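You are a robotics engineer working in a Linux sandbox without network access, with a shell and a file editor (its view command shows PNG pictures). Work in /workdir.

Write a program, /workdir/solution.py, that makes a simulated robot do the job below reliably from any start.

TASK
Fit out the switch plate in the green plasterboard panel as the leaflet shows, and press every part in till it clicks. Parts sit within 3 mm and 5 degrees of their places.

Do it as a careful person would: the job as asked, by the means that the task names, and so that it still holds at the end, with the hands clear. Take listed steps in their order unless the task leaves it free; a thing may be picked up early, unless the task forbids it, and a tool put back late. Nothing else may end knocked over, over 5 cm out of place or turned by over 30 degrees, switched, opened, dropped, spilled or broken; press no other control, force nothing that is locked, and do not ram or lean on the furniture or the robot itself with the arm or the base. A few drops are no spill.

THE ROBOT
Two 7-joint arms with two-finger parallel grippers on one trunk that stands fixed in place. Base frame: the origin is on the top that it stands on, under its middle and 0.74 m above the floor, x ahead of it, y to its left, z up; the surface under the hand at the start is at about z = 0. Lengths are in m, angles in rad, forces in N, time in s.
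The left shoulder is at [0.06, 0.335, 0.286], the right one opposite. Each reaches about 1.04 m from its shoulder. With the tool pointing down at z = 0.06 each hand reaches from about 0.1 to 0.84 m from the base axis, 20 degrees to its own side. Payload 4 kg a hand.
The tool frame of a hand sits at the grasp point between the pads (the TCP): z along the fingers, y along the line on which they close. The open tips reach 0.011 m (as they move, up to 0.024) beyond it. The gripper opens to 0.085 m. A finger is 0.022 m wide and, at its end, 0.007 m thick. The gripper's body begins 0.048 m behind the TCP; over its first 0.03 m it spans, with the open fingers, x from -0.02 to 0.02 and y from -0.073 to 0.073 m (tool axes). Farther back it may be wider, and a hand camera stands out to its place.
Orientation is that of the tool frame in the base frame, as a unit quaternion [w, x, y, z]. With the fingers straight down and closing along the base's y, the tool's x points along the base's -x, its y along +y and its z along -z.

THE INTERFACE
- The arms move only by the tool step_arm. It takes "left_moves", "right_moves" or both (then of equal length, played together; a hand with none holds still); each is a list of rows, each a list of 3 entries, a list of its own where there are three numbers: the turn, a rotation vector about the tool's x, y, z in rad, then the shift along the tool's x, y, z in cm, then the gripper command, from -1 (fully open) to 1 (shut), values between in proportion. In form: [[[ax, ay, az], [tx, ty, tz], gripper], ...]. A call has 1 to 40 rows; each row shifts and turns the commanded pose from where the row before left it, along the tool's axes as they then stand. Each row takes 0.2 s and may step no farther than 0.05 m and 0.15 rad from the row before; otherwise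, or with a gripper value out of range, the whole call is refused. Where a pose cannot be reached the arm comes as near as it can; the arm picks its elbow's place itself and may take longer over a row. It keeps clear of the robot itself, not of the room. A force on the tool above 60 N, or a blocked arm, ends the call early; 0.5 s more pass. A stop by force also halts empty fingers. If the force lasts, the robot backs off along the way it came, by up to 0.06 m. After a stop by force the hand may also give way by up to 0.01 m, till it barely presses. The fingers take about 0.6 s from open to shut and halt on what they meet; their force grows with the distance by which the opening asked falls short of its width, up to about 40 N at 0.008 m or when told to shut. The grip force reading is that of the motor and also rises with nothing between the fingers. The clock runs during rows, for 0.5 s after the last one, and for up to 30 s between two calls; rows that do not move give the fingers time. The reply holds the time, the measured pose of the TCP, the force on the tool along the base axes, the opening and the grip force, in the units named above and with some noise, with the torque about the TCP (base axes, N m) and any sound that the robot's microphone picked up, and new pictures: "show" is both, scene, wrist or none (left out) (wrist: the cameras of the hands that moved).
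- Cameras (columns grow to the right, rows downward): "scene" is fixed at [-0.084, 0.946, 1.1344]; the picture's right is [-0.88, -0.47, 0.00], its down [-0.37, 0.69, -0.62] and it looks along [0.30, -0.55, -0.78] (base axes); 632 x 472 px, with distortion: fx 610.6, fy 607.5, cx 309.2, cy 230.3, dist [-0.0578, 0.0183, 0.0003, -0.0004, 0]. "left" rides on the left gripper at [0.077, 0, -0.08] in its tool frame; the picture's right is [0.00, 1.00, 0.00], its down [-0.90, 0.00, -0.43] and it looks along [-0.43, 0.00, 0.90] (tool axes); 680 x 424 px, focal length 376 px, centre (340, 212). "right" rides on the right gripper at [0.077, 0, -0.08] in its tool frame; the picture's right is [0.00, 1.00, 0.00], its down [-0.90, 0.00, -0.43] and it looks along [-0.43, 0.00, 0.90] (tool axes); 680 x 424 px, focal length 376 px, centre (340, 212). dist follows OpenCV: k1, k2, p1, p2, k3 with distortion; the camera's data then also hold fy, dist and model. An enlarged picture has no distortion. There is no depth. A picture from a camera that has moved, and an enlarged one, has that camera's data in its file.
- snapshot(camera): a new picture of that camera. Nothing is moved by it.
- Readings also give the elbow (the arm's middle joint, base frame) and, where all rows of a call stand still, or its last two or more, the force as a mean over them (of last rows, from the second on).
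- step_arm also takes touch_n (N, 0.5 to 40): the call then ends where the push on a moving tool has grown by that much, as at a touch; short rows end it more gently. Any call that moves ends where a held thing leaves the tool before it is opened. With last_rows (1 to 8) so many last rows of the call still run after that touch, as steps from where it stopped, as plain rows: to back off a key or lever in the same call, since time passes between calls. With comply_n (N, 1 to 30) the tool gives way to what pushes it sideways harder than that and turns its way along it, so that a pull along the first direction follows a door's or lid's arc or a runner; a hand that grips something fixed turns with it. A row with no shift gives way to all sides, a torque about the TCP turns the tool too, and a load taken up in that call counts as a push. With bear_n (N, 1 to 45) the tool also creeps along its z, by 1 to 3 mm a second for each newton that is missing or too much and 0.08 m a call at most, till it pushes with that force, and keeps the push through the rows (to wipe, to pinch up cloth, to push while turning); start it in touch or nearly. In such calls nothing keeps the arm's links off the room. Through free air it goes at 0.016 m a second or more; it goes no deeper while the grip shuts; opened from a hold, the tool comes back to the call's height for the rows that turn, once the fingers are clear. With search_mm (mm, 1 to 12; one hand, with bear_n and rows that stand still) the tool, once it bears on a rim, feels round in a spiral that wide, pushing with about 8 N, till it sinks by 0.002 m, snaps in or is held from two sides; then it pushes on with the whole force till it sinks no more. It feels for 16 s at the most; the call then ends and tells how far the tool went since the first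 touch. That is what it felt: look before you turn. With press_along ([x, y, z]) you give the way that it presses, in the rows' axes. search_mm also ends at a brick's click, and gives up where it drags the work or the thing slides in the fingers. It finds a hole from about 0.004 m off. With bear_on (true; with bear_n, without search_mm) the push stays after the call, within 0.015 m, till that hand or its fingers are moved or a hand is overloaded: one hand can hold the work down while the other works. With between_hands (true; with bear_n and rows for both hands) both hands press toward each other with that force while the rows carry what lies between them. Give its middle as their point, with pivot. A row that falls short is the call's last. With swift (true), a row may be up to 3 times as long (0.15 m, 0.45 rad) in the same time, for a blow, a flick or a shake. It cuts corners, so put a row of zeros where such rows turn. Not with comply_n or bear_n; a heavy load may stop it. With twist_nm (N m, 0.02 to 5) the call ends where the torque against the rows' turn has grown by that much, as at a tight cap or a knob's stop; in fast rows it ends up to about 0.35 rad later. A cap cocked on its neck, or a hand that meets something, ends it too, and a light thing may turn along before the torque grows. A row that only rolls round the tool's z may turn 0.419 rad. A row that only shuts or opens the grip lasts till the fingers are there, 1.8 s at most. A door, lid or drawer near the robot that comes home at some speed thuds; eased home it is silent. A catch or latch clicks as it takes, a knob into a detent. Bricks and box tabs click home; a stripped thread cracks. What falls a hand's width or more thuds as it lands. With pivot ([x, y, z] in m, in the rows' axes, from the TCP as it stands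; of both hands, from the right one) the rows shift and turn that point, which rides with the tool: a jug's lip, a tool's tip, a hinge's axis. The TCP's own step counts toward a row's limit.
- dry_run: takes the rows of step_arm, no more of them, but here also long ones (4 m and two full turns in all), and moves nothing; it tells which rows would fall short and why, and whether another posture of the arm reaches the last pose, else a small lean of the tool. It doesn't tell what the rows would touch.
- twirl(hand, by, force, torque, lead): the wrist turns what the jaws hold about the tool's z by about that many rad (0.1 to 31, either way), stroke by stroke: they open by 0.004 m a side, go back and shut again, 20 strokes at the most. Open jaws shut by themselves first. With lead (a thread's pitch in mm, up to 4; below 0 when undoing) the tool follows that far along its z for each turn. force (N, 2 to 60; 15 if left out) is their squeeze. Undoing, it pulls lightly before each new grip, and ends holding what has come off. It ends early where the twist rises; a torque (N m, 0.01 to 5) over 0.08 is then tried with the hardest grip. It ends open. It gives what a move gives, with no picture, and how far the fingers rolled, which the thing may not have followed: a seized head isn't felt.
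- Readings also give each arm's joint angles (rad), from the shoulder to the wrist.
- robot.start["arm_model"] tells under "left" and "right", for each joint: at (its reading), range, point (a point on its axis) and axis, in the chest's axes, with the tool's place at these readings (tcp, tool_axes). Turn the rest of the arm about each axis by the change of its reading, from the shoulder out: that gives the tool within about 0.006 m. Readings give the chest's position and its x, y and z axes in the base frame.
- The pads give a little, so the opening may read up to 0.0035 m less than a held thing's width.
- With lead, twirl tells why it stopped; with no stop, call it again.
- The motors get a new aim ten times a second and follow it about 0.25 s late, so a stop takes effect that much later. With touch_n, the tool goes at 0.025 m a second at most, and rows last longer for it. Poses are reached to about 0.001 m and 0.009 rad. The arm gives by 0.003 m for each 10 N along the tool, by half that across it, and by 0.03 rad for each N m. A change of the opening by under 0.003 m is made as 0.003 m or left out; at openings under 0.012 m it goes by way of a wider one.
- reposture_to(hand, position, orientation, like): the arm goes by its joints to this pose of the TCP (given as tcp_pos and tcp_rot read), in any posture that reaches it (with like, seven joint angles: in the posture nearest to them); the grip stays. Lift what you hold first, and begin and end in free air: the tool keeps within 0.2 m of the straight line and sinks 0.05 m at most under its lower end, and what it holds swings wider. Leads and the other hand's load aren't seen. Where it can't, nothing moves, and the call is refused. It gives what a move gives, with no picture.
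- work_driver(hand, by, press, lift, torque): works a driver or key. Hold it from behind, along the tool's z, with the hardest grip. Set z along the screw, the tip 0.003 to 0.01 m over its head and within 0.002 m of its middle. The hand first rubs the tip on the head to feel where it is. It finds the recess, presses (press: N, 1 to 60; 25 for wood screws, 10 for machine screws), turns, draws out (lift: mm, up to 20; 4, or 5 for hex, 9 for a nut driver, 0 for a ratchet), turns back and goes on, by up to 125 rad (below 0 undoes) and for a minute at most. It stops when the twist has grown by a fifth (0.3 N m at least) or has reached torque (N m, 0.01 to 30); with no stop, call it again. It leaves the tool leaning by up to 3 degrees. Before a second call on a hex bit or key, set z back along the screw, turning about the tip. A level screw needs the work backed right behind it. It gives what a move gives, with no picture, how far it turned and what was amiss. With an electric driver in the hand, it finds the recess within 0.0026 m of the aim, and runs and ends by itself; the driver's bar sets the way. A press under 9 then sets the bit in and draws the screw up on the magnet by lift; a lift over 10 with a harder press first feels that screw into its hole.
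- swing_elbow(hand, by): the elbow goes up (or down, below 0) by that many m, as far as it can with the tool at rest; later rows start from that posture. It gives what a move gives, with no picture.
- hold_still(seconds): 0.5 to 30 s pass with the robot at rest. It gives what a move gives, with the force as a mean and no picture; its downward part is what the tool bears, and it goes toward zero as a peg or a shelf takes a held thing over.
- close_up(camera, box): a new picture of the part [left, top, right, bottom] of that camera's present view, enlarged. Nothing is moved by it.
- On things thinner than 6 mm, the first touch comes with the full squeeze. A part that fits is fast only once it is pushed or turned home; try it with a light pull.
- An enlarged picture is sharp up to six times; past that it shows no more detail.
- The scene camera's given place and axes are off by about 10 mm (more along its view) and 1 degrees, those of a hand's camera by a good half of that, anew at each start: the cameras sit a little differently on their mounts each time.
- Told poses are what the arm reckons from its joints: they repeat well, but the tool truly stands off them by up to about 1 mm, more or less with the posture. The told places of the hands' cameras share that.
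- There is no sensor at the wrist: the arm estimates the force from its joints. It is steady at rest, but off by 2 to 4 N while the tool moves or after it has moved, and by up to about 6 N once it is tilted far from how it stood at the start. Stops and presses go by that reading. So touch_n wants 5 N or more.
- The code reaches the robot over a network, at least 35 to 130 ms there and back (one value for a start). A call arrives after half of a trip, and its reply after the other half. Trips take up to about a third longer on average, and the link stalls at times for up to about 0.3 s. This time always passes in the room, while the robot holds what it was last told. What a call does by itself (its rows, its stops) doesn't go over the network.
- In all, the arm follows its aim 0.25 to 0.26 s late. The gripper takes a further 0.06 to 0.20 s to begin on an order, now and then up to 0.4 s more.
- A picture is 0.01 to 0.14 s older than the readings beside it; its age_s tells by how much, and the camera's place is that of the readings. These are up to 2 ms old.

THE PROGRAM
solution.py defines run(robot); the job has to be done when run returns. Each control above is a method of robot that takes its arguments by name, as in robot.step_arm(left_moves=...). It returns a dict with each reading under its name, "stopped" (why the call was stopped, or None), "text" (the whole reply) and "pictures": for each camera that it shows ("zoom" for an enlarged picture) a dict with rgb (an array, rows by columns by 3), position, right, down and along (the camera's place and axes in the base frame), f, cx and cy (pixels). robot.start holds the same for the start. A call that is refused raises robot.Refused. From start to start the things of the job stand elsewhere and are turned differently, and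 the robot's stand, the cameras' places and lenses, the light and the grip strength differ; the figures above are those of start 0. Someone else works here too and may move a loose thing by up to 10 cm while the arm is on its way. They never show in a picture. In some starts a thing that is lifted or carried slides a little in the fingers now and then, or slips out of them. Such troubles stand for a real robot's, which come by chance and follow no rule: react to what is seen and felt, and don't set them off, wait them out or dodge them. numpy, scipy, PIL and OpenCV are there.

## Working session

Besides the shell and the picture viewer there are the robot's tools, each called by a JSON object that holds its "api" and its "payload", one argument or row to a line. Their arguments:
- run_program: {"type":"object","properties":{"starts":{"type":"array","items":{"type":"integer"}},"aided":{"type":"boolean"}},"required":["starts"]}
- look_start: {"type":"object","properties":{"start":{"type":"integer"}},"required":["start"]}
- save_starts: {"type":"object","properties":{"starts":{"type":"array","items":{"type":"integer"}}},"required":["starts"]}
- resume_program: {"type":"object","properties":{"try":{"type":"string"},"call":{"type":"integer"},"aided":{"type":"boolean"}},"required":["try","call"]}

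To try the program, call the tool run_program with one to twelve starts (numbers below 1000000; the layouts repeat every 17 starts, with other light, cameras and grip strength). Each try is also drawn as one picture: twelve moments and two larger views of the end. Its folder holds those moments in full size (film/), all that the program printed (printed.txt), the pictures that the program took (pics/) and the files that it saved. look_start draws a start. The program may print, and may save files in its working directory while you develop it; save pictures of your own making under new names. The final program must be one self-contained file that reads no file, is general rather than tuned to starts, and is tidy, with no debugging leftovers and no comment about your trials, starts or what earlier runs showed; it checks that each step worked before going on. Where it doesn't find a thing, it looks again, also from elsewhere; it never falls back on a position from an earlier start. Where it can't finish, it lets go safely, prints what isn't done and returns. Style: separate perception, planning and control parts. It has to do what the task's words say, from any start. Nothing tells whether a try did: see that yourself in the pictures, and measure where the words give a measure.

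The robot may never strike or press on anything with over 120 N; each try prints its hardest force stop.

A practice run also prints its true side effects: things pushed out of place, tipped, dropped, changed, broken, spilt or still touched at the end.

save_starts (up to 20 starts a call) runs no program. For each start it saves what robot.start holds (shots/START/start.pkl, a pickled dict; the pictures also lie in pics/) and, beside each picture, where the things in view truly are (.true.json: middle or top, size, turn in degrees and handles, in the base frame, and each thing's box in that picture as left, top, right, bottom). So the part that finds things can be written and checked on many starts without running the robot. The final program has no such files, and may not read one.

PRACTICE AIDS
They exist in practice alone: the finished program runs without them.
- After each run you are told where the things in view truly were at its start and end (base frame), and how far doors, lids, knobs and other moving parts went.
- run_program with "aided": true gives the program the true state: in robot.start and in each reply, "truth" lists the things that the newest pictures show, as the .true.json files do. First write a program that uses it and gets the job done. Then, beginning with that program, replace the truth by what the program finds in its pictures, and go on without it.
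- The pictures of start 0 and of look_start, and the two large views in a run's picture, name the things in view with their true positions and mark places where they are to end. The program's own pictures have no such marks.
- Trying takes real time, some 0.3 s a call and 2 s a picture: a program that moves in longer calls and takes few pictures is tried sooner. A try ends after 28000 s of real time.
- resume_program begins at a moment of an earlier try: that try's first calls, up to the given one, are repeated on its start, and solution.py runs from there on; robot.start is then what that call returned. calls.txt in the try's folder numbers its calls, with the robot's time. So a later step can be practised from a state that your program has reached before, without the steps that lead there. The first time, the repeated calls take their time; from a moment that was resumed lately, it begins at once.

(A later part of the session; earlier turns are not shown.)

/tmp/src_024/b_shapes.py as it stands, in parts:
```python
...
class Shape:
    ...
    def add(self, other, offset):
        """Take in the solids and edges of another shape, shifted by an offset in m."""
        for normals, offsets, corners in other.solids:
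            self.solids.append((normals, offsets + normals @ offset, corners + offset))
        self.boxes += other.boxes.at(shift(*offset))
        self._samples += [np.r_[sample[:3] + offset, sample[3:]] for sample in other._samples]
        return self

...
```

{"api": "run_program", "payload": {
  "starts": [145,146,147,148,149,150,151,152,153,154,155,156]
}}

```text
start 145: the program ran to its end; ended at 1741 s after 1129 calls; force stops 0; side effects: none; picture: runs/024_start145/film.png
truly, at the start (base frame, m): plasterboard panel middle [0.397, 0.08, 0.03], turned 8.0 degrees; support frame middle [0.509, 0.482, 0.015], turned -153.0 degrees; socket module middle [0.325, 0.259, 0.03], turned 91.0 degrees; switch module middle [0.244, 0.275, 0.015], turned -168.0 degrees; rocker middle [0.296, -0.137, 0.009], turned -89.0 degrees; switch module middle [0.498, 0.318, 0.02], turned 57.0 degrees; rocker middle [0.161, -0.291, 0.005], turned 25.0 degrees; aerial module middle [0.325, 0.345, 0.02], turned -25.0 degrees; data module middle [0.495, 0.246, 0.02], turned 155.0 degrees; dimmer module middle [0.598, 0.321, 0.03], turned -138.0 degrees; round hole cover middle [0.385, -0.185, 0.014], turned -90.0 degrees; square hole cover middle [0.431, -0.246, 0.014], turned -136.0 degrees; dimmer cover middle [0.465, -0.185, 0.014], turned -90.0 degrees; front frame middle [0.42, -0.333, 0.016], turned 0.0 degrees; dimmer knob middle [0.573, -0.208, 0.017], turned 155.0 degrees; dust stopper middle [0.505, -0.247, 0.023], turned -90.0 degrees
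truly, at the end (base frame, m): plasterboard panel middle [0.397, 0.08, 0.03], turned 8.0 degrees; support frame middle [0.397, 0.08, 0.06], turned -172.0 degrees; socket module middle [0.292, 0.066, 0.056], turned 8.0 degrees; rocker middle [0.351, 0.074, 0.072], turned -173.0 degrees; rocker middle [0.373, 0.077, 0.072], turned 8.0 degrees; aerial module middle [0.421, 0.083, 0.056], turned 8.0 degrees; data module middle [0.444, 0.086, 0.055], turned 8.0 degrees; dimmer module middle [0.503, 0.094, 0.06], turned 8.0 degrees; round hole cover middle [0.421, 0.083, 0.072], turned -172.0 degrees; square hole cover middle [0.444, 0.086, 0.072], turned -172.0 degrees; dimmer cover middle [0.503, 0.094, 0.072], turned -82.0 degrees; front frame middle [0.397, 0.08, 0.067], turned 8.0 degrees; dimmer knob middle [0.503, 0.094, 0.085], turned -46.0 degrees; dust stopper middle [0.292, 0.066, 0.075], turned -24.0 degrees; module board middle [0.42, 0.365, 0.005], turned -90.0 degrees; cover board middle [0.42, -0.265, 0.005], turned -90.0 degrees
Setback: the round-hole cover is no longer where it was.
All parts are fitted.

start 146: the program ran to its end; ended at 1506 s after 1043 calls; force stops 0; side effects: none; picture: runs/024_start146/film.png
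truly, at the start (base frame, m): plasterboard panel middle [0.281, 0.006, 0.03], turned 88.0 degrees; support frame middle [0.42, 0.395, 0.015], turned 0.0 degrees; socket module middle [0.336, 0.319, 0.03], turned 175.0 degrees; switch module middle [0.415, 0.31, 0.027], turned -90.0 degrees; rocker middle [0.296, -0.253, 0.014], turned 99.0 degrees; switch module middle [0.366, 0.229, 0.02], turned 129.0 degrees; rocker middle [0.305, -0.295, 0.014], turned -90.0 degrees; aerial module middle [0.484, 0.313, 0.02], turned 0.0 degrees; data module middle [0.433, 0.217, 0.02], turned 133.0 degrees; dimmer module middle [0.241, 0.319, 0.03], turned -42.0 degrees; round hole cover middle [0.289, -0.199, 0.014], turned -94.0 degrees; square hole cover middle [0.4, -0.278, 0.014], turned 1.0 degrees; dimmer cover middle [0.586, -0.26, 0.012], turned -43.0 degrees; front frame middle [0.365, -0.441, 0.015], turned -30.0 degrees; dimmer knob middle [0.52, -0.203, 0.017], turned 37.0 degrees; dust stopper middle [0.388, -0.211, 0.023], turned -132.0 degrees
truly, at the end (base frame, m): plasterboard panel middle [0.281, 0.006, 0.03], turned 88.0 degrees; support frame middle [0.281, 0.006, 0.06], turned -92.0 degrees; socket module middle [0.277, -0.101, 0.056], turned 88.0 degrees; switch module middle [0.28, -0.041, 0.053], turned -92.0 degrees; rocker middle [0.279, -0.041, 0.072], turned 88.0 degrees; switch module middle [0.28, -0.018, 0.053], turned 88.0 degrees; rocker middle [0.28, -0.018, 0.072], turned -92.0 degrees; aerial module middle [0.282, 0.03, 0.056], turned 88.0 degrees; data module middle [0.283, 0.053, 0.055], turned -92.0 degrees; dimmer module middle [0.285, 0.112, 0.06], turned -92.0 degrees; round hole cover middle [0.282, 0.03, 0.072], turned -92.0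 degrees; square hole cover middle [0.283, 0.053, 0.072], turned 88.0 degrees; dimmer cover middle [0.285, 0.112, 0.072], turned 178.0 degrees; front frame middle [0.281, 0.006, 0.067], turned 88.0 degrees; dimmer knob middle [0.285, 0.112, 0.085], turned 22.0 degrees; module board middle [0.42, 0.315, 0.005], turned -90.0 degrees
Setback: the rocker did not click.
All parts are fitted.

start 147: the program ran to its end; ended at 1473 s after 1030 calls; force stops 0; side effects: none; picture: runs/024_start147/film.png
truly, at the start (base frame, m): plasterboard panel middle [0.294, 0.001, 0.03], turned -8.0 degrees; support frame middle [0.341, 0.432, 0.01], turned -3.0 degrees; socket module middle [0.569, 0.378, 0.03], turned -115.0 degrees; switch module middle [0.446, 0.287, 0.02], turned -9.0 degrees; rocker middle [0.498, -0.188, 0.011], turned 76.0 degrees; switch module middle [0.416, 0.18, 0.015], turned -88.0 degrees; rocker middle [0.2, -0.296, 0.005], turned -6.0 degrees; aerial module middle [0.534, 0.189, 0.019], turned -165.0 degrees; data module middle [0.564, 0.242, 0.02], turned -99.0 degrees; dimmer module middle [0.381, 0.322, 0.034], turned -176.0 degrees; round hole cover middle [0.578, -0.284, 0.014], turned -67.0 degrees; square hole cover middle [0.376, -0.303, 0.014], turned -81.0 degrees; dimmer cover middle [0.391, -0.213, 0.014], turned -42.0 degrees; front frame middle [0.42, -0.383, 0.016], turned 0.0 degrees; dimmer knob middle [0.54, -0.235, 0.017], turned -90.0 degrees; dust stopper middle [0.48, -0.262, 0.023], turned -23.0 degrees
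truly, at the end (base frame, m): plasterboard panel middle [0.294, 0.001, 0.03], turned -8.0 degrees; support frame middle [0.294, 0.001, 0.06], turned 172.0 degrees; socket module middle [0.188, 0.014, 0.056], turned 172.0 degrees; switch module middle [0.248, 0.006, 0.053], turned -7.0 degrees; rocker middle [0.248, 0.007, 0.072], turned -7.0 degrees; switch module middle [0.27, 0.003, 0.053], turned -7.0 degrees; rocker middle [0.27, 0.004, 0.072], turned -7.0 degrees; aerial module middle [0.318, -0.003, 0.056], turned -7.0 degrees; data module middle [0.34, -0.006, 0.055], turned -8.0 degrees; dimmer module middle [0.4, -0.013, 0.06], turned 173.0 degrees; round hole cover middle [0.318, -0.003, 0.072], turned -7.0 degrees; square hole cover middle [0.34, -0.006, 0.072], turned 172.0 degrees; dimmer cover middle [0.4, -0.013, 0.072], turned 82.0 degrees; front frame middle [0.294, 0.001, 0.067], turned -8.0 degrees; dimmer knob middle [0.4, -0.013, 0.085], turned -9.0 degrees; dust stopper middle [0.188, 0.014, 0.075], turned 36.0 degrees
All parts are fitted.

start 148: the program ran to its end; ended at 1540 s after 1069 calls; force stops 0; side effects: none; picture: runs/024_start148/film.png
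truly, at the start (base frame, m): plasterboard panel middle [0.293, 0.057, 0.03], turned -154.0 degrees; support frame middle [0.537, 0.462, 0.015], turned -167.0 degrees; socket module middle [0.297, 0.378, 0.03], turned -92.0 degrees; switch module middle [0.437, 0.356, 0.02], turned -18.0 degrees; switch module middle [0.44, 0.288, 0.02], turned -22.0 degrees; rocker middle [0.296, -0.254, 0.014], turned -86.0 degrees; aerial module middle [0.548, 0.337, 0.02], turned 16.0 degrees; data module middle [0.521, 0.24, 0.014], turned -100.0 degrees; dimmer module middle [0.28, 0.304, 0.034], turned -74.0 degrees; round hole cover middle [0.342, -0.172, 0.014], turned -6.0 degrees; square hole cover middle [0.376, -0.249, 0.014], turned -86.0 degrees; dimmer cover middle [0.453, -0.231, 0.014], turned 3.0 degrees; front frame middle [0.405, -0.384, 0.016], turned -163.0 degrees; dimmer knob middle [0.395, -0.196, 0.017], turned -162.0 degrees; dust stopper middle [0.557, -0.266, 0.023], turned 98.0 degrees; cover board middle [0.412, -0.267, 0.005], turned -86.0 degrees
truly, at the end (base frame, m): plasterboard panel middle [0.293, 0.057, 0.03], turned -154.0 degrees; support frame middle [0.293, 0.057, 0.06], turned 26.0 degrees; socket module middle [0.388, 0.105, 0.056], turned -154.0 degrees; switch module middle [0.335, 0.078, 0.053], turned 26.0 degrees; rocker middle [0.335, 0.078, 0.072], turned 26.0 degrees; switch module middle [0.315, 0.068, 0.053], turned 26.0 degrees; rocker middle [0.315, 0.068, 0.072], turned 27.0 degrees; aerial module middle [0.271, 0.046, 0.056], turned 26.0 degrees; data module middle [0.251, 0.036, 0.055], turned 26.0 degrees; dimmer module middle [0.198, 0.01, 0.06], turned -154.0 degrees; round hole cover middle [0.271, 0.046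, 0.072], turned 26.0 degrees; square hole cover middle [0.251, 0.036, 0.072], turned -154.0 degrees; dimmer cover middle [0.198, 0.01, 0.072], turned 27.0 degrees; front frame middle [0.293, 0.057, 0.067], turned -153.0 degrees; dimmer knob middle [0.198, 0.01, 0.085], turned -142.0 degrees; dust stopper middle [0.388, 0.105, 0.075], turned 157.0 degrees
All parts are fitted.

start 149: the program ran to its end; ended at 1473 s after 1036 calls; force stops 0; side effects: none; picture: runs/024_start149/film.png
truly, at the start (base frame, m): plasterboard panel middle [0.345, 0.105, 0.03], turned 0.0 degrees; support frame middle [0.362, 0.491, 0.014], turned 164.0 degrees; socket module middle [0.303, 0.354, 0.03], turned -36.0 degrees; switch module middle [0.497, 0.232, 0.016], turned -78.0 degrees; rocker middle [0.285, -0.224, 0.014], turned -85.0 degrees; switch module middle [0.44, 0.304, 0.02], turned -92.0 degrees; rocker middle [0.273, -0.291, 0.014], turned 28.0 degrees; aerial module middle [0.47, 0.37, 0.02], turned -149.0 degrees; data module middle [0.334, 0.282, 0.02], turned 151.0 degrees; dimmer module middle [0.261, 0.276, 0.034], turned 16.0 degrees; round hole cover middle [0.333, -0.223, 0.014], turned 1.0 degrees; square hole cover middle [0.37, -0.278, 0.014], turned -85.0 degrees; dimmer cover middle [0.511, -0.212, 0.014], turned 180.0 degrees; front frame middle [0.412, -0.363, 0.016], turned 5.0 degrees; dimmer knob middle [0.434, -0.273, 0.017], turned -114.0 degrees; dust stopper middle [0.576, -0.278, 0.019], turned 94.0 degrees
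truly, at the end (base frame, m): plasterboard panel middle [0.346, 0.105, 0.03], turned 0.0 degrees; support frame middle [0.346, 0.105, 0.06], turned 0.0 degrees; socket module middle [0.239, 0.105, 0.056], turned 0.0 degrees; switch module middle [0.299, 0.106, 0.053], turned -180.0 degrees; rocker middle [0.299, 0.105, 0.072], turned 0.0 degrees; switch module middle [0.321, 0.105, 0.053], turned 180.0 degrees; rocker middle [0.321, 0.105, 0.072], turned 0.0 degrees; aerial module middle [0.37, 0.105, 0.056], turned 0.0 degrees; data module middle [0.392, 0.105, 0.055], turned 0.0 degrees; dimmer module middle [0.452, 0.105, 0.06], turned 0.0 degrees; round hole cover middle [0.37, 0.105, 0.072], turned 0.0 degrees; square hole cover middle [0.392, 0.105, 0.072], turned -180.0 degrees; dimmer cover middle [0.452, 0.105, 0.072], turned -90.0 degrees; front frame middle [0.346, 0.105, 0.067], turned 0.0 degrees; dimmer knob middle [0.452, 0.105, 0.085], turned -54.0 degrees; dust stopper middle [0.239, 0.105, 0.075], turned 170.0 degrees
Setback: the rocker did not click.
All parts are fitted.

start 150: the program ran to its end; ended at 1657 s after 1112 calls; force stops 0; side effects: none; picture: runs/024_start150/film.png
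truly, at the start (base frame, m): plasterboard panel middle [0.345, 0.05, 0.03], turned -153.0 degrees; support frame middle [0.331, 0.488, 0.014], turned 21.0 degrees; socket module middle [0.534, 0.251, 0.03], turned -52.0 degrees; switch module middle [0.585, 0.432, 0.018], turned -9.0 degrees; rocker middle [0.368, -0.138, 0.01], turned 88.0 degrees; switch module middle [0.597, 0.346, 0.015], turned 10.0 degrees; rocker middle [0.255, -0.245, 0.012], turned -106.0 degrees; aerial module middle [0.247, 0.301, 0.017], turned 174.0 degrees; data module middle [0.531, 0.335, 0.02], turned 152.0 degrees; dimmer module middle [0.315, 0.283, 0.034], turned -90.0 degrees; round hole cover middle [0.526, -0.147, 0.014], turned 161.0 degrees; square hole cover middle [0.44, -0.152, 0.014], turned -11.0 degrees; dimmer cover middle [0.264, -0.164, 0.013], turned -48.0 degrees; front frame middle [0.435, -0.365, 0.016], turned 165.0 degrees; dimmer knob middle [0.562, -0.208, 0.017], turned -112.0 degrees; dust stopper middle [0.448, -0.245, 0.023], turned 93.0 degrees
truly, at the end (base frame, m): plasterboard panel middle [0.344, 0.049, 0.03], turned -153.0 degrees; support frame middle [0.344, 0.049, 0.06], turned -153.0 degrees; socket module middle [0.439, 0.097, 0.056], turned 27.0 degrees; rocker middle [0.386, 0.07, 0.072], turned -153.0 degrees; switch module middle [0.366, 0.059, 0.053], turned 27.0 degrees; rocker middle [0.366, 0.06, 0.072], turned 27.0 degrees; aerial module middle [0.323, 0.038, 0.056], turned -153.0 degrees; data module middle [0.303, 0.027, 0.055], turned 28.0 degrees; dimmer module middle [0.25, 0.0, 0.06], turned -153.0 degrees; round hole cover middle [0.323, 0.038, 0.072], turned 28.0 degrees; square hole cover middle [0.303, 0.027,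 0.072], turned 28.0 degrees; dimmer cover middle [0.25, 0.0, 0.072], turned -63.0 degrees; front frame middle [0.344, 0.049, 0.067], turned -153.0 degrees; dimmer knob middle [0.25, 0.0, 0.085], turned -149.0 degrees; dust stopper middle [0.439, 0.097, 0.075], turned 130.0 degrees; module board middle [0.42, 0.365, 0.005], turned -90.0 degrees
Setback: the aerial module is no longer where it was.
All parts are fitted.

start 151: the program ran to its end; ended at 2062 s after 1341 calls; force stops 0; side effects: none; picture: runs/024_start151/film.png
truly, at the start (base frame, m): plasterboard panel middle [0.341, -0.07, 0.03], turned -9.0 degrees; support frame middle [0.502, 0.325, 0.015], turned 1.0 degrees; socket module middle [0.307, 0.328, 0.03], turned -65.0 degrees; switch module middle [0.402, 0.244, 0.02], turned 135.0 degrees; rocker middle [0.305, -0.285, 0.014], turned -90.0 degrees; switch module middle [0.462, 0.151, 0.02], turned -174.0 degrees; rocker middle [0.305, -0.345, 0.014], turned -90.0 degrees; aerial module middle [0.39, 0.398, 0.016], turned 76.0 degrees; data module middle [0.28, 0.248, 0.02], turned -115.0 degrees; dimmer module middle [0.558, 0.211, 0.034], turned 105.0 degrees; round hole cover middle [0.532, -0.304, 0.014], turned 5.0 degrees; square hole cover middle [0.528, -0.238, 0.011], turned -42.0 degrees; dimmer cover middle [0.465, -0.285, 0.014], turned -90.0 degrees; front frame middle [0.319, -0.441, 0.016], turned 8.0 degrees; dimmer knob middle [0.445, -0.348, 0.017], turned 133.0 degrees; dust stopper middle [0.563, -0.388, 0.023], turned 44.0 degrees
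truly, at the end (base frame, m): plasterboard panel middle [0.341, -0.07, 0.03], turned -9.0 degrees; support frame middle [0.341, -0.07, 0.06], turned -9.0 degrees; socket module middle [0.236, -0.053, 0.056], turned 171.0 degrees; rocker middle [0.295, -0.063, 0.072], turned -10.0 degrees; switch module middle [0.295, -0.063, 0.053], turned -10.0 degrees; rocker middle [0.317, -0.066, 0.072], turned -10.0 degrees; aerial module middle [0.365, -0.075, 0.056], turned -9.0 degrees; data module middle [0.387, -0.078, 0.055], turned 170.0 degrees; dimmer module middle [0.446, -0.088, 0.06], turned -10.0 degrees; round hole cover middle [0.365, -0.074, 0.072], turned 171.0 degrees; square hole cover middle [0.387, -0.078, 0.072], turned -10.0 degrees; dimmer cover middle [0.446, -0.088, 0.072], turned -99.0 degrees; front frame middle [0.341, -0.07, 0.067], turned -10.0 degrees; dimmer knob middle [0.446, -0.088, 0.085], turned 167.0 degrees; dust stopper middle [0.236, -0.053, 0.075], turned 110.0 degrees; cover board middle [0.42, -0.365, 0.005], turned -90.0 degrees
Setback: the support frame slipped out of the fingers.
Setback: the switch is no longer where it was.
Setback: the aerial module slipped out of the fingers.
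Setback: the aerial module is not to be seen.
All parts are fitted.

start 152: the program ran to its end; ended at 1635 s after 1054 calls; force stops 0; side effects: none; picture: runs/024_start152/film.png
truly, at the start (base frame, m): plasterboard panel middle [0.245, -0.021, 0.03], turned -4.0 degrees; support frame middle [0.41, 0.445, 0.014], turned -29.0 degrees; socket module middle [0.191, 0.194, 0.025], turned 19.0 degrees; switch module middle [0.392, 0.224, 0.02], turned 68.0 degrees; rocker middle [0.204, -0.192, 0.009], turned -72.0 degrees; switch module middle [0.195, 0.283, 0.016], turned -177.0 degrees; rocker middle [0.255, -0.295, 0.014], turned -90.0 degrees; aerial module middle [0.436, 0.293, 0.02], turned -62.0 degrees; data module middle [0.498, 0.183, 0.017], turned -77.0 degrees; dimmer module middle [0.285, 0.221, 0.034], turned 12.0 degrees; round hole cover middle [0.328, -0.209, 0.014], turned 104.0 degrees; square hole cover middle [0.31, -0.283, 0.014], turned 18.0 degrees; dimmer cover middle [0.453, -0.231, 0.014], turned -42.0 degrees; front frame middle [0.37, -0.383, 0.016], turned 0.0 degrees; dimmer knob middle [0.515, -0.308, 0.017], turned -151.0 degrees; dust stopper middle [0.378, -0.286, 0.023], turned 136.0 degrees
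truly, at the end (base frame, m): plasterboard panel middle [0.245, -0.021, 0.03], turned -4.0 degrees; support frame middle [0.245, -0.021, 0.06], turned 176.0 degrees; socket module middle [0.139, -0.014, 0.056], turned -4.0 degrees; rocker middle [0.199, -0.018, 0.072], turned -4.0 degrees; switch module middle [0.199, -0.018, 0.053], turned 176.0 degrees; rocker middle [0.221, -0.019, 0.072], turned -3.0 degrees; aerial module middle [0.27, -0.023, 0.056], turned -4.0 degrees; data module middle [0.292, -0.024, 0.055], turned 176.0 degrees; dimmer module middle [0.352, -0.028, 0.06], turned -4.0 degrees; round hole cover middle [0.27, -0.023, 0.072], turned -4.0 degrees; square hole cover middle [0.292, -0.024, 0.072], turned -4.0 degrees; dimmer cover middle [0.352, -0.028, 0.072], turned -5.0 degrees; front frame middle [0.245, -0.021, 0.067], turned -4.0 degrees; dimmer knob middle [0.352, -0.028, 0.085], turned -92.0 degrees; dust stopper middle [0.139, -0.014, 0.075], turned 142.0 degrees; cover board middle [0.37, -0.315, 0.005], turned -90.0 degrees
Setback: the data module is no longer where it was.
All parts are fitted.

start 153: the program ran to its end; ended at 1416 s after 973 calls; force stops 0; side effects: none; picture: runs/024_start153/film.png
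truly, at the start (base frame, m): plasterboard panel middle [0.299, 0.003, 0.03], turned 165.0 degrees; support frame middle [0.402, 0.496, 0.013], turned 16.0 degrees; socket module middle [0.277, 0.37, 0.03], turned 149.0 degrees; switch module middle [0.589, 0.386, 0.017], turned 9.0 degrees; rocker middle [0.289, -0.194, 0.014], turned -63.0 degrees; switch module middle [0.481, 0.348, 0.02], turned -168.0 degrees; rocker middle [0.217, -0.276, 0.005], turned 13.0 degrees; aerial module middle [0.59, 0.297, 0.017], turned -14.0 degrees; data module middle [0.471, 0.254, 0.02], turned 162.0 degrees; dimmer module middle [0.328, 0.253, 0.034], turned -100.0 degrees; round hole cover middle [0.361, -0.169, 0.014], turned -145.0 degrees; square hole cover middle [0.382, -0.23, 0.014], turned 101.0 degrees; dimmer cover middle [0.465, -0.185, 0.014], turned -90.0 degrees; front frame middle [0.42, -0.333, 0.016], turned 0.0 degrees; dimmer knob middle [0.565, -0.225, 0.017], turned -114.0 degrees; dust stopper middle [0.525, -0.159, 0.023], turned -167.0 degrees
truly, at the end (base frame, m): plasterboard panel middle [0.299, 0.003, 0.03], turned 165.0 degrees; support frame middle [0.299, 0.003, 0.06], turned 165.0 degrees; socket module middle [0.402, -0.024, 0.056], turned 165.0 degrees; rocker middle [0.344, -0.009, 0.072], turned -16.0 degrees; switch module middle [0.322, -0.003, 0.053], turned -15.0 degrees; rocker middle [0.322, -0.003, 0.072], turned -15.0 degrees; aerial module middle [0.276, 0.009, 0.056], turned 165.0 degrees; data module middle [0.254, 0.015, 0.055], turned -15.0 degrees; dimmer module middle [0.196, 0.031, 0.06], turned 165.0 degrees; round hole cover middle [0.276, 0.01, 0.072], turned 165.0 degrees; square hole cover middle [0.254,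 0.015, 0.072], turned -15.0 degrees; dimmer cover middle [0.196, 0.031, 0.072], turned -15.0 degrees; front frame middle [0.299, 0.003, 0.067], turned -15.0 degrees; dimmer knob middle [0.196, 0.031, 0.085], turned -28.0 degrees; dust stopper middle [0.402, -0.024, 0.075], turned -84.0 degrees; module board middle [0.42, 0.365, 0.005], turned -90.0 degrees
All parts are fitted.

start 154: the program ran to its end; ended at 1651 s after 1095 calls; force stops 0; side effects: none; picture: runs/024_start154/film.png
truly, at the start (base frame, m): plasterboard panel middle [0.296, 0.018, 0.03], turned 13.0 degrees; support frame middle [0.378, 0.432, 0.015], turned 15.0 degrees; socket module middle [0.227, 0.326, 0.03], turned 17.0 degrees; switch module middle [0.397, 0.305, 0.02], turned 28.0 degrees; rocker middle [0.209, -0.203, 0.01], turned -15.0 degrees; switch module middle [0.327, 0.231, 0.02], turned 51.0 degrees; rocker middle [0.236, -0.293, 0.014], turned 44.0 degrees; aerial module middle [0.545, 0.275, 0.016], turned 14.0 degrees; data module middle [0.3, 0.296, 0.02], turned -25.0 degrees; dimmer module middle [0.215, 0.233, 0.034], turned 38.0 degrees; round hole cover middle [0.335, -0.235, 0.014], turned -90.0 degrees; square hole cover middle [0.335, -0.295, 0.014], turned -90.0 degrees; dimmer cover middle [0.485, -0.199, 0.014], turned 83.0 degrees; front frame middle [0.37, -0.383, 0.016], turned 0.0 degrees; dimmer knob middle [0.394, -0.289, 0.017], turned -78.0 degrees; dust stopper middle [0.422, -0.187, 0.02], turned -172.0 degrees
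truly, at the end (base frame, m): plasterboard panel middle [0.295, 0.019, 0.03], turned 13.0 degrees; support frame middle [0.295, 0.019, 0.06], turned -167.0 degrees; socket module middle [0.192, -0.006, 0.056], turned 13.0 degrees; switch module middle [0.272, 0.012, 0.053], turned -167.0 degrees; rocker middle [0.25, 0.008, 0.072], turned -167.0 degrees; switch module middle [0.25, 0.007, 0.053], turned -167.0 degrees; rocker middle [0.272, 0.013, 0.072], turned -167.0 degrees; aerial module middle [0.319, 0.024, 0.056], turned -167.0 degrees; data module middle [0.341, 0.029, 0.055], turned -166.0 degrees; dimmer module middle [0.399, 0.043, 0.06], turned 13.0 degrees; round hole cover middle [0.319, 0.024, 0.072], turned -167.0 degrees; square hole cover middle [0.341, 0.029, 0.072], turned -166.0 degrees; dimmer cover middle [0.399, 0.043, 0.072], turned -77.0 degrees; front frame middle [0.295, 0.019, 0.067], turned 13.0 degrees; dimmer knob middle [0.399, 0.043, 0.085], turned -57.0 degrees; dust stopper middle [0.192, -0.006, 0.075], turned -145.0 degrees
All parts are fitted.

start 155: the program ran to its end; ended at 1557 s after 1061 calls; force stops 0; side effects: none; picture: runs/024_start155/film.png
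truly, at the start (base frame, m): plasterboard panel middle [0.328, 0.09, 0.03], turned -176.0 degrees; support frame middle [0.405, 0.457, 0.015], turned 2.0 degrees; socket module middle [0.565, 0.379, 0.03], turned -6.0 degrees; switch module middle [0.254, 0.265, 0.019], turned -88.0 degrees; rocker middle [0.343, -0.139, 0.011], turned 119.0 degrees; switch module middle [0.38, 0.369, 0.02], turned -120.0 degrees; rocker middle [0.183, -0.265, 0.005], turned 47.0 degrees; aerial module middle [0.272, 0.367, 0.02], turned -36.0 degrees; data module middle [0.375, 0.246, 0.017], turned -78.0 degrees; dimmer module middle [0.529, 0.238, 0.029], turned 16.0 degrees; round hole cover middle [0.522, -0.161, 0.014], turned 125.0 degrees; square hole cover middle [0.498, -0.237, 0.014], turned -116.0 degrees; dimmer cover middle [0.575, -0.262, 0.014], turned 41.0 degrees; front frame middle [0.375, -0.394, 0.015], turned 29.0 degrees; dimmer knob middle [0.462, -0.164, 0.017], turned 37.0 degrees; dust stopper middle [0.307, -0.227, 0.023], turned -103.0 degrees
truly, at the end (base frame, m): plasterboard panel middle [0.328, 0.09, 0.03], turned -176.0 degrees; support frame middle [0.328, 0.09, 0.06], turned -176.0 degrees; socket module middle [0.434, 0.098, 0.056], turned 4.0 degrees; switch module middle [0.352, 0.091, 0.053], turned -175.0 degrees; rocker middle [0.375, 0.093, 0.072], turned -176.0 degrees; switch module middle [0.375, 0.093, 0.053], turned -176.0 degrees; rocker middle [0.352, 0.092, 0.072], turned 5.0 degrees; aerial module middle [0.304, 0.088, 0.056], turned 4.0 degrees; data module middle [0.281, 0.087, 0.055], turned -176.0 degrees; dimmer module middle [0.222, 0.082, 0.06], turned -176.0 degrees; round hole cover middle [0.304, 0.088, 0.072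], turned -176.0 degrees; square hole cover middle [0.281, 0.086, 0.072], turned -176.0 degrees; dimmer cover middle [0.222, 0.082, 0.072], turned -176.0 degrees; front frame middle [0.328, 0.09, 0.067], turned 4.0 degrees; dimmer knob middle [0.222, 0.082, 0.085], turned 68.0 degrees; dust stopper middle [0.434, 0.098, 0.075], turned -100.0 degrees
Setback: the switch is no longer where it was.
All parts are fitted.

start 156: the program ran to its end; ended at 1712 s after 1194 calls; force stops 0; side effects: none; picture: runs/024_start156/film.png
truly, at the start (base frame, m): plasterboard panel middle [0.385, -0.054, 0.03], turned -93.0 degrees; support frame middle [0.42, 0.345, 0.015], turned 0.0 degrees; socket module middle [0.284, 0.237, 0.03], turned 168.0 degrees; switch module middle [0.38, 0.272, 0.02], turned -45.0 degrees; rocker middle [0.316, -0.437, 0.014], turned -69.0 degrees; switch module middle [0.45, 0.163, 0.02], turned -72.0 degrees; rocker middle [0.235, -0.347, 0.009], turned 128.0 degrees; aerial module middle [0.473, 0.245, 0.02], turned 30.0 degrees; data module middle [0.541, 0.127, 0.014], turned -72.0 degrees; dimmer module middle [0.552, 0.266, 0.034], turned 110.0 degrees; round hole cover middle [0.385, -0.285, 0.014], turned -90.0 degrees; square hole cover middle [0.446, -0.337, 0.014], turned 82.0 degrees; dimmer cover middle [0.31, -0.347, 0.014], turned -159.0 degrees; front frame middle [0.515, -0.466, 0.014], turned -176.0 degrees; dimmer knob middle [0.486, -0.276, 0.017], turned -66.0 degrees; dust stopper middle [0.505, -0.347, 0.023], turned -90.0 degrees
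truly, at the end (base frame, m): plasterboard panel middle [0.385, -0.054, 0.03], turned -93.0 degrees; support frame middle [0.385, -0.054, 0.06], turned -93.0 degrees; socket module middle [0.39, 0.052, 0.056], turned 87.0 degrees; switch module middle [0.388, -0.008, 0.053], turned -93.0 degrees; rocker middle [0.388, -0.008, 0.072], turned 87.0 degrees; switch module middle [0.387, -0.03, 0.053], turned -93.0 degrees; rocker middle [0.386, -0.03, 0.072], turned -92.0 degrees; aerial module middle [0.385, -0.078, 0.056], turned -93.0 degrees; data module middle [0.384, -0.101, 0.055], turned 87.0 degrees; dimmer module middle [0.38, -0.161, 0.06], turned 87.0 degrees; round hole cover middle [0.384, -0.078, 0.072], turned -94.0 degrees; square hole cover middle [0.383, -0.101, 0.072], turned 87.0 degrees; dimmer cover middle [0.38, -0.161, 0.072], turned 177.0 degrees; front frame middle [0.385, -0.054, 0.067], turned -93.0 degrees; dimmer knob middle [0.38, -0.161, 0.085], turned -42.0 degrees; dust stopper middle [0.39, 0.052, 0.075], turned -21.0 degrees
Setback: the switch is no longer where it was.
Setback: the rocker did not click.
Setback: the fingers got no hold of the rocker.
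All parts are fitted.
```

View /workdir/runs/024_start146/film.png

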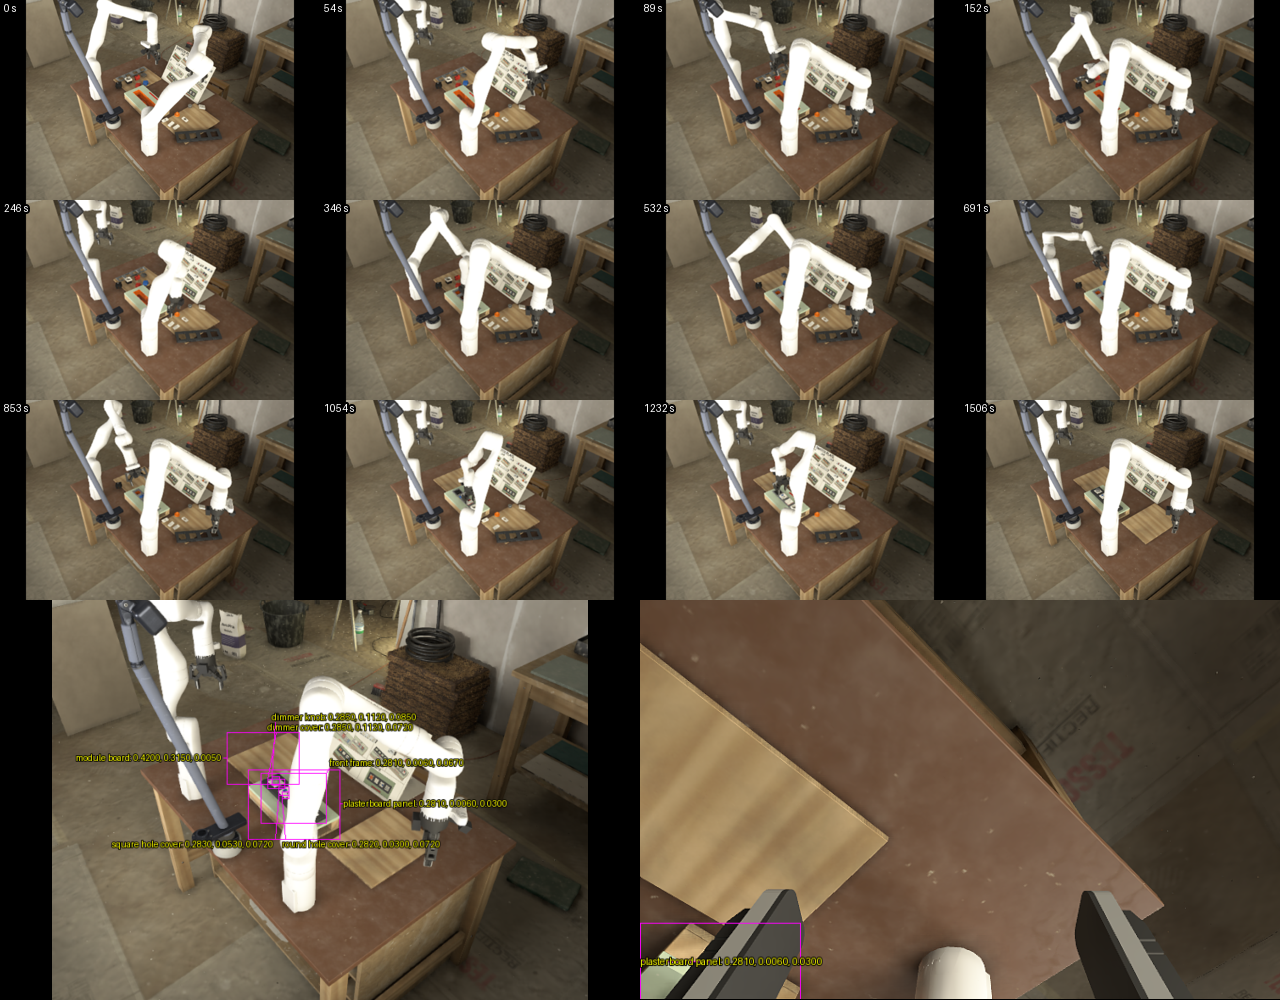

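```bash
cd /workdir; cmp solution.py /tmp/solution_024.py && echo same; ls runs/024_start146 | head; ls runs/024_start146/film | head -20; ls runs/024_start146/pics | tail -4; head -c 600 runs/024_start146/calls.txt; tail -n 5 runs/024_start146/calls.txt | cut -c1-200
```

```text
same
calls.txt
film
film.png
pics
printed.txt
solution.py
00_0s.png
01_54s.png
02_89s.png
03_152s.png
04_246s.png
05_346s.png
06_532s.png
07_691s.png
08_853s.png
09_1054s.png
10_1232s.png
11_1506s.png
988_zoom.json
988_zoom.png
999_right.json
999_right.png
1 0.1 s dry_run
2 7.2 s step_arm
3 8.6 s reposture_to
4 8.7 s dry_run
5 11.2 s step_arm
6 11.3 s snapshot
7 14.4 s dry_run
8 17.4 s step_arm
9 17.4 s snapshot
10 20.6 s dry_run
11 23.3 s step_arm
12 23.4 s snapshot
13 26.4 s dry_run
14 29.1 s step_arm
15 29.2 s snapshot
16 32.3 s dry_run
17 35.5 s step_arm
18 35.6 s snapshot
19 38.6 s dry_run
20 42.4 s step_arm
21 42.5 s snapshot
22 45.8 s dry_run
23 47.7 s step_arm
24 47.8 s snapshot
25 47.9 s dry_run
26 50.0 s step_arm
27 50.2 s snapshot
28 50.3 s dry_run
29 53.9 s step_arm
30 54.1 s snapshot
31 54.1 s dry_run
32 56.5 s step_arm
33 56.6 s sn1039 1496.7 s step_arm
1040 1497.4 s step_arm
1041 1497.5 s dry_run
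1042 1504.7 s step_arm
1043 1505.9 s reposture_to
```

```bash
cd /workdir && cat > /tmp/last.py <<'E'
import sys,glob,os,cv2,numpy as np
runs=sorted(glob.glob(f'/workdir/runs/{sys.argv[1]}_start*')); ims=[]
for r in runs:
    fs=sorted((f for f in glob.glob(r+'/pics/*.png') if 'zoom' not in f and 'scene' not in f),key=lambda f:int(os.path.basename(f).split('_')[0]))
    im=cv2.imread(fs[-1]); im=cv2.resize(im,(560,350),interpolation=cv2.INTER_AREA); cv2.putText(im,r.split('start')[1],(5,25),0,0.9,(0,255,255),2); ims.append(im)
while len(ims)%3: ims.append(0*ims[0])
cv2.imwrite('/workdir/v/a.jpg',np.vstack([np.hstack(ims[i:i+3]) for i in range(0,len(ims),3)]),[1,88])
E
python3 /tmp/last.py 024; cat runs/024_start146/printed.txt | cut -c1-200 | head
```

```text
Setback: the rocker did not click.
All parts are fitted.
```

View /workdir/v/a.jpg

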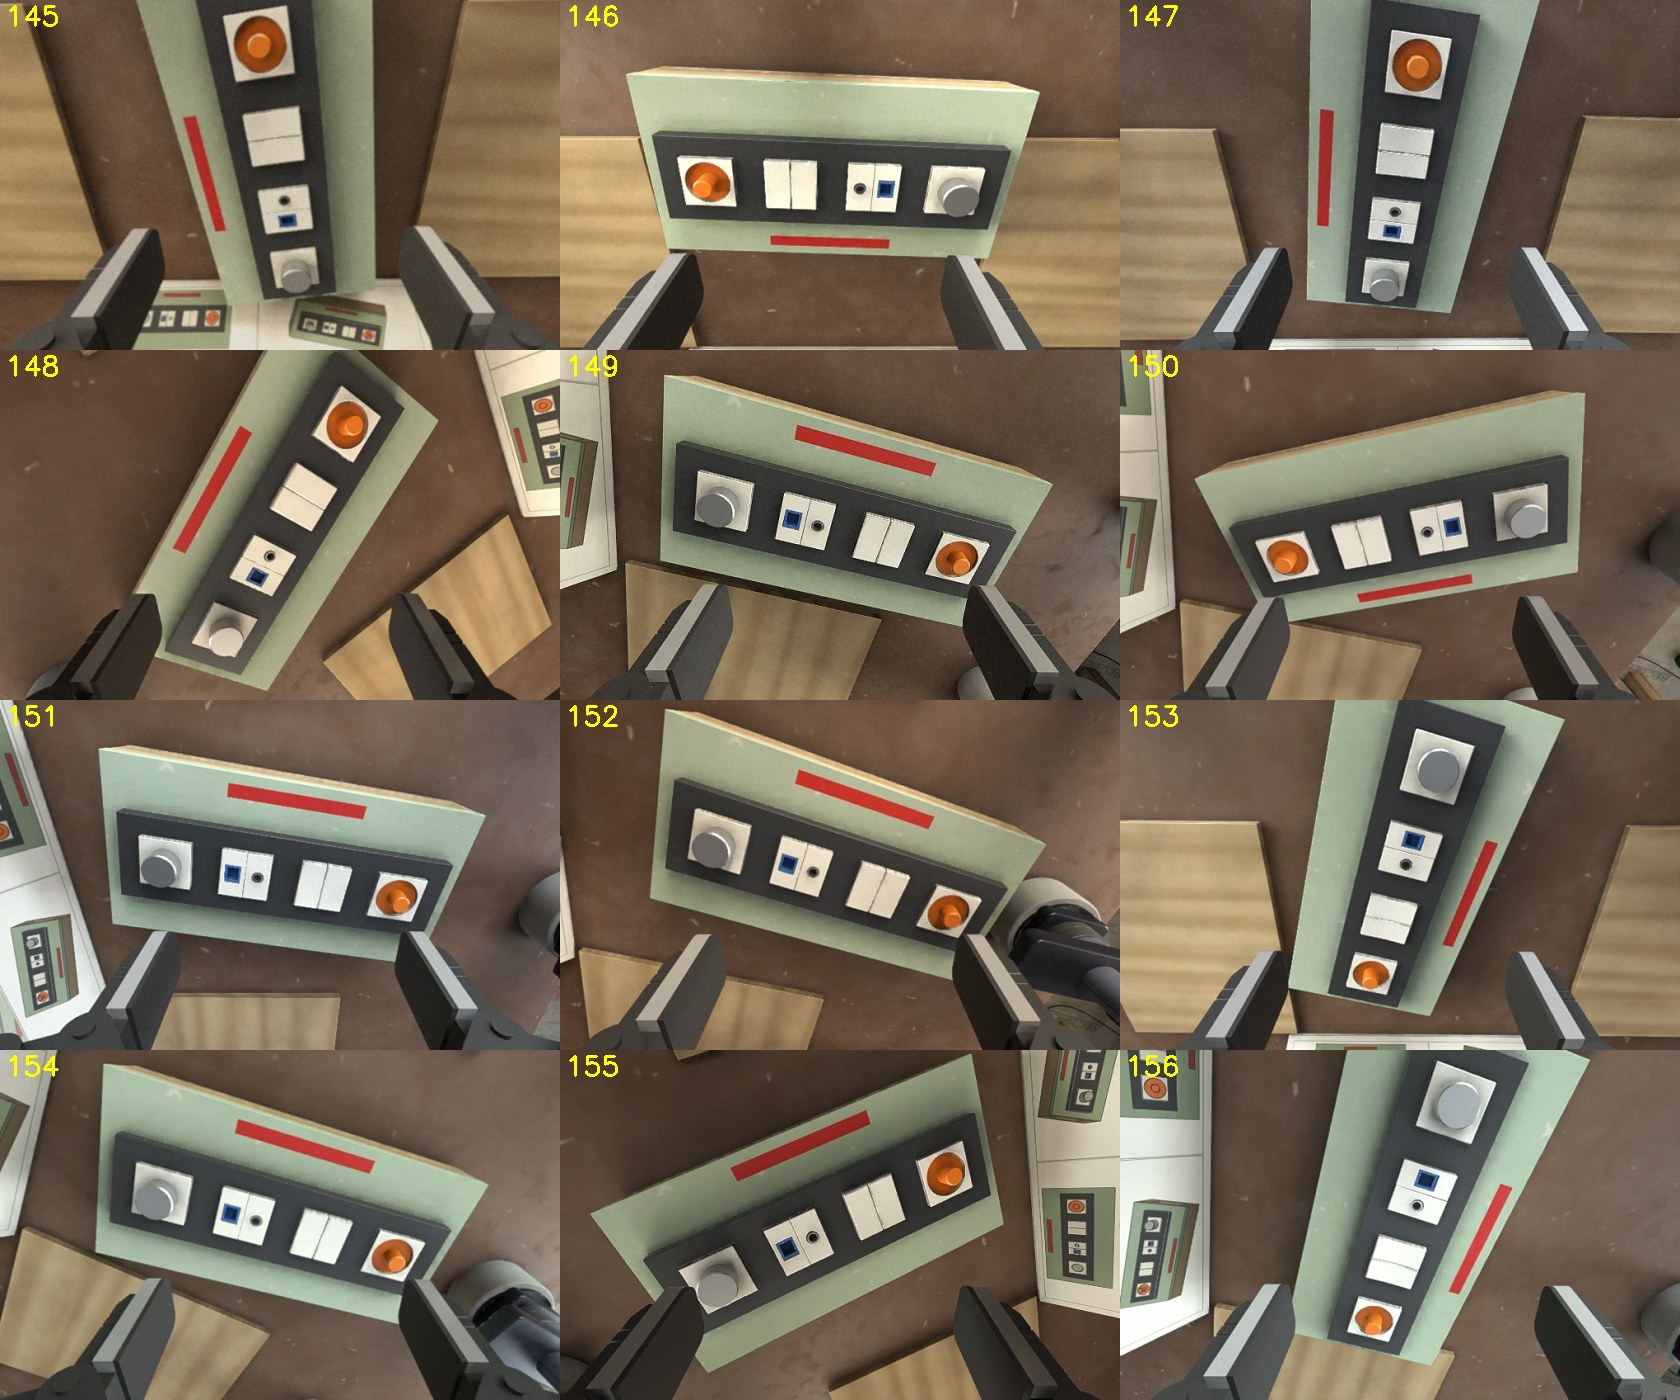

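```bash
cd /workdir && cat > /tmp/meas.py <<'E'
import numpy as np
# true end poses as reported (mm, deg): P panel, F support, S socket, W switch, R rocker, A aerial, D data, M dimmer, a/d/m covers, G front, K knob, T stopper
DATA='''145 P397,80,30,8 F397,80,60,-172 S292,66,56,8 R351,74,72,-173 R373,77,72,8 A421,83,56,8 D444,86,55,8 M503,94,60,8 a421,83,72,-172 d444,86,72,-172 m503,94,72,-82 G397,80,67,8 K503,94,85,0 T292,66,75,0
146 P281,6,30,88 F281,6,60,-92 S277,-101,56,88 W280,-41,53,-92 R279,-41,72,88 W280,-18,53,88 R280,-18,72,-92 A282,30,56,88 D283,53,55,-92 M285,112,60,-92 a282,30,72,-92 d283,53,72,88 m285,112,72,178 G281,6,67,88 K285,112,85,0
147 P294,1,30,-8 F294,1,60,172 S188,14,56,172 W248,6,53,-7 R248,7,72,-7 W270,3,53,-7 R270,4,72,-7 A318,-3,56,-7 D340,-6,55,-8 M400,-13,60,173 a318,-3,72,-7 d340,-6,72,172 m400,-13,72,82 G294,1,67,-8 K400,-13,85,0 T188,14,75,0
148 P293,57,30,-154 F293,57,60,26 S388,105,56,-154 W335,78,53,26 R335,78,72,26 W315,68,53,26 R315,68,72,27 A271,46,56,26 D251,36,55,26 M198,10,60,-154 a271,46,72,26 d251,36,72,-154 m198,10,72,27 G293,57,67,-153 K198,10,85,0 T388,105,75,0
149 P346,105,30,0 F346,105,60,0 S239,105,56,0 W299,106,53,-180 R299,105,72,0 W321,105,53,180 R321,105,72,0 A370,105,56,0 D392,105,55,0 M452,105,60,0 a370,105,72,0 d392,105,72,-180 m452,105,72,-90 G346,105,67,0 K452,105,85,0 T239,105,75,0
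150 P344,49,30,-153 F344,49,60,-153 S439,97,56,27 R386,70,72,-153 W366,59,53,27 R366,60,72,27 A323,38,56,-153 D303,27,55,28 M250,0,60,-153 a323,38,72,28 d303,27,72,28 m250,0,72,-63 G344,49,67,-153 K250,0,85,0 T439,97,75,0
151 P341,-70,30,-9 F341,-70,60,-9 S236,-53,56,171 R295,-63,72,-10 W295,-63,53,-10 R317,-66,72,-10 A365,-75,56,-9 D387,-78,55,170 M446,-88,60,-10 a365,-74,72,171 d387,-78,72,-10 m446,-88,72,-99 G341,-70,67,-10 K446,-88,85,0 T236,-53,75,0
152 P245,-21,30,-4 F245,-21,60,176 S139,-14,56,-4 R199,-18,72,-4 W199,-18,53,176 R221,-19,72,-3 A270,-23,56,-4 D292,-24,55,176 M352,-28,60,-4 a270,-23,72,-4 d292,-24,72,-4 m352,-28,72,-5 G245,-21,67,-4 K352,-28,85,0 T139,-14,75,0
153 P299,3,30,165 F299,3,60,165 S402,-24,56,165 R344,-9,72,-16 W322,-3,53,-15 R322,-3,72,-15 A276,9,56,165 D254,15,55,-15 M196,31,60,165 a276,10,72,165 d254,15,72,-15 m196,31,72,-15 G299,3,67,-15 K196,31,85,0 T402,-24,75,0
154 P295,19,30,13 F295,19,60,-167 S192,-6,56,13 W272,12,53,-167 R250,8,72,-167 W250,7,53,-167 R272,13,72,-167 A319,24,56,-167 D341,29,55,-166 M399,43,60,13 a319,24,72,-167 d341,29,72,-166 m399,43,72,-77 G295,19,67,13 K399,43,85,0 T192,-6,75,0
155 P328,90,30,-176 F328,90,60,-176 S434,98,56,4 W352,91,53,-175 R375,93,72,-176 W375,93,53,-176 R352,92,72,5 A304,88,56,4 D281,87,55,-176 M222,82,60,-176 a304,88,72,-176 d281,86,72,-176 m222,82,72,-176 G328,90,67,4 K222,82,85,0 T434,98,75,0
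156 P385,-54,30,-93 F385,-54,60,-93 S390,52,56,87 W388,-8,53,-93 R388,-8,72,87 W387,-30,53,-93 R386,-30,72,-92 A385,-78,56,-93 D384,-101,55,87 M380,-161,60,87 a384,-78,72,-94 d383,-101,72,87 m380,-161,72,177 G385,-54,67,-93 K380,-161,85,0 T390,52,75,0'''
X=dict(F=[0],G=[0],S=[-106.5],T=[-106.5],W=[-46.8,-24.2],R=[-46.8,-24.2],A=[24.2],a=[24.2],D=[46.8],d=[46.8],M=[106.5],m=[106.5],K=[106.5]); Z={}
for line in DATA.split('\n'):
    n,*items=line.split(); items=[(i[0],np.array(i[1:].split(','),float)) for i in items]; P=items[0][1]; u=np.array([np.cos(np.radians(P[3])),np.sin(np.radians(P[3]))])
    off=max(min(np.linalg.norm(v[:2]-P[:2]-x*u) for x in X[k]) for k,v in items[1:])
    ang=max(abs((v[3]-P[3]+q/2)%q-q/2) for k,v in items[1:] if k not in 'KT' for q in [90 if k=='m' else 180])
    for k,v in items[1:]: Z.setdefault(k,set()).add(v[2])
    print(n,f'worst offset {off:.1f} mm, worst turn {ang:.0f} deg')
print('heights',Z)
E
python3 /tmp/meas.py; cat runs/024_*/printed.txt | sort | uniq -c
```

```text
145 worst offset 1.0 mm, worst turn 1 deg
146 worst offset 0.7 mm, worst turn 0 deg
147 worst offset 1.9 mm, worst turn 1 deg
148 worst offset 1.5 mm, worst turn 1 deg
149 worst offset 1.0 mm, worst turn 0 deg
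150 worst offset 1.1 mm, worst turn 1 deg
151 worst offset 1.4 mm, worst turn 1 deg
152 worst offset 0.9 mm, worst turn 1 deg
153 worst offset 0.8 mm, worst turn 1 deg
154 worst offset 1.7 mm, worst turn 1 deg
155 worst offset 0.8 mm, worst turn 1 deg
156 worst offset 1.5 mm, worst turn 1 deg
heights {'F': {np.float64(60.0)}, 'S': {np.float64(56.0)}, 'R': {np.float64(72.0)}, 'A': {np.float64(56.0)}, 'D': {np.float64(55.0)}, 'M': {np.float64(60.0)}, 'a': {np.float64(72.0)}, 'd': {np.float64(72.0)}, 'm': {np.float64(72.0)}, 'G': {np.float64(67.0)}, 'K': {np.float64(85.0)}, 'T': {np.float64(75.0)}, 'W': {np.float64(53.0)}}
     12 All parts are fitted.
      1 Setback: the aerial module is no longer where it was.
      1 Setback: the aerial module is not to be seen.
      1 Setback: the aerial module slipped out of the fingers.
      1 Setback: the data module is no longer where it was.
      1 Setback: the fingers got no hold of the rocker.
      3 Setback: the rocker did not click.
      1 Setback: the round-hole cover is no longer where it was.
      1 Setback: the support frame slipped out of the fingers.
      3 Setback: the switch is no longer where it was.
```

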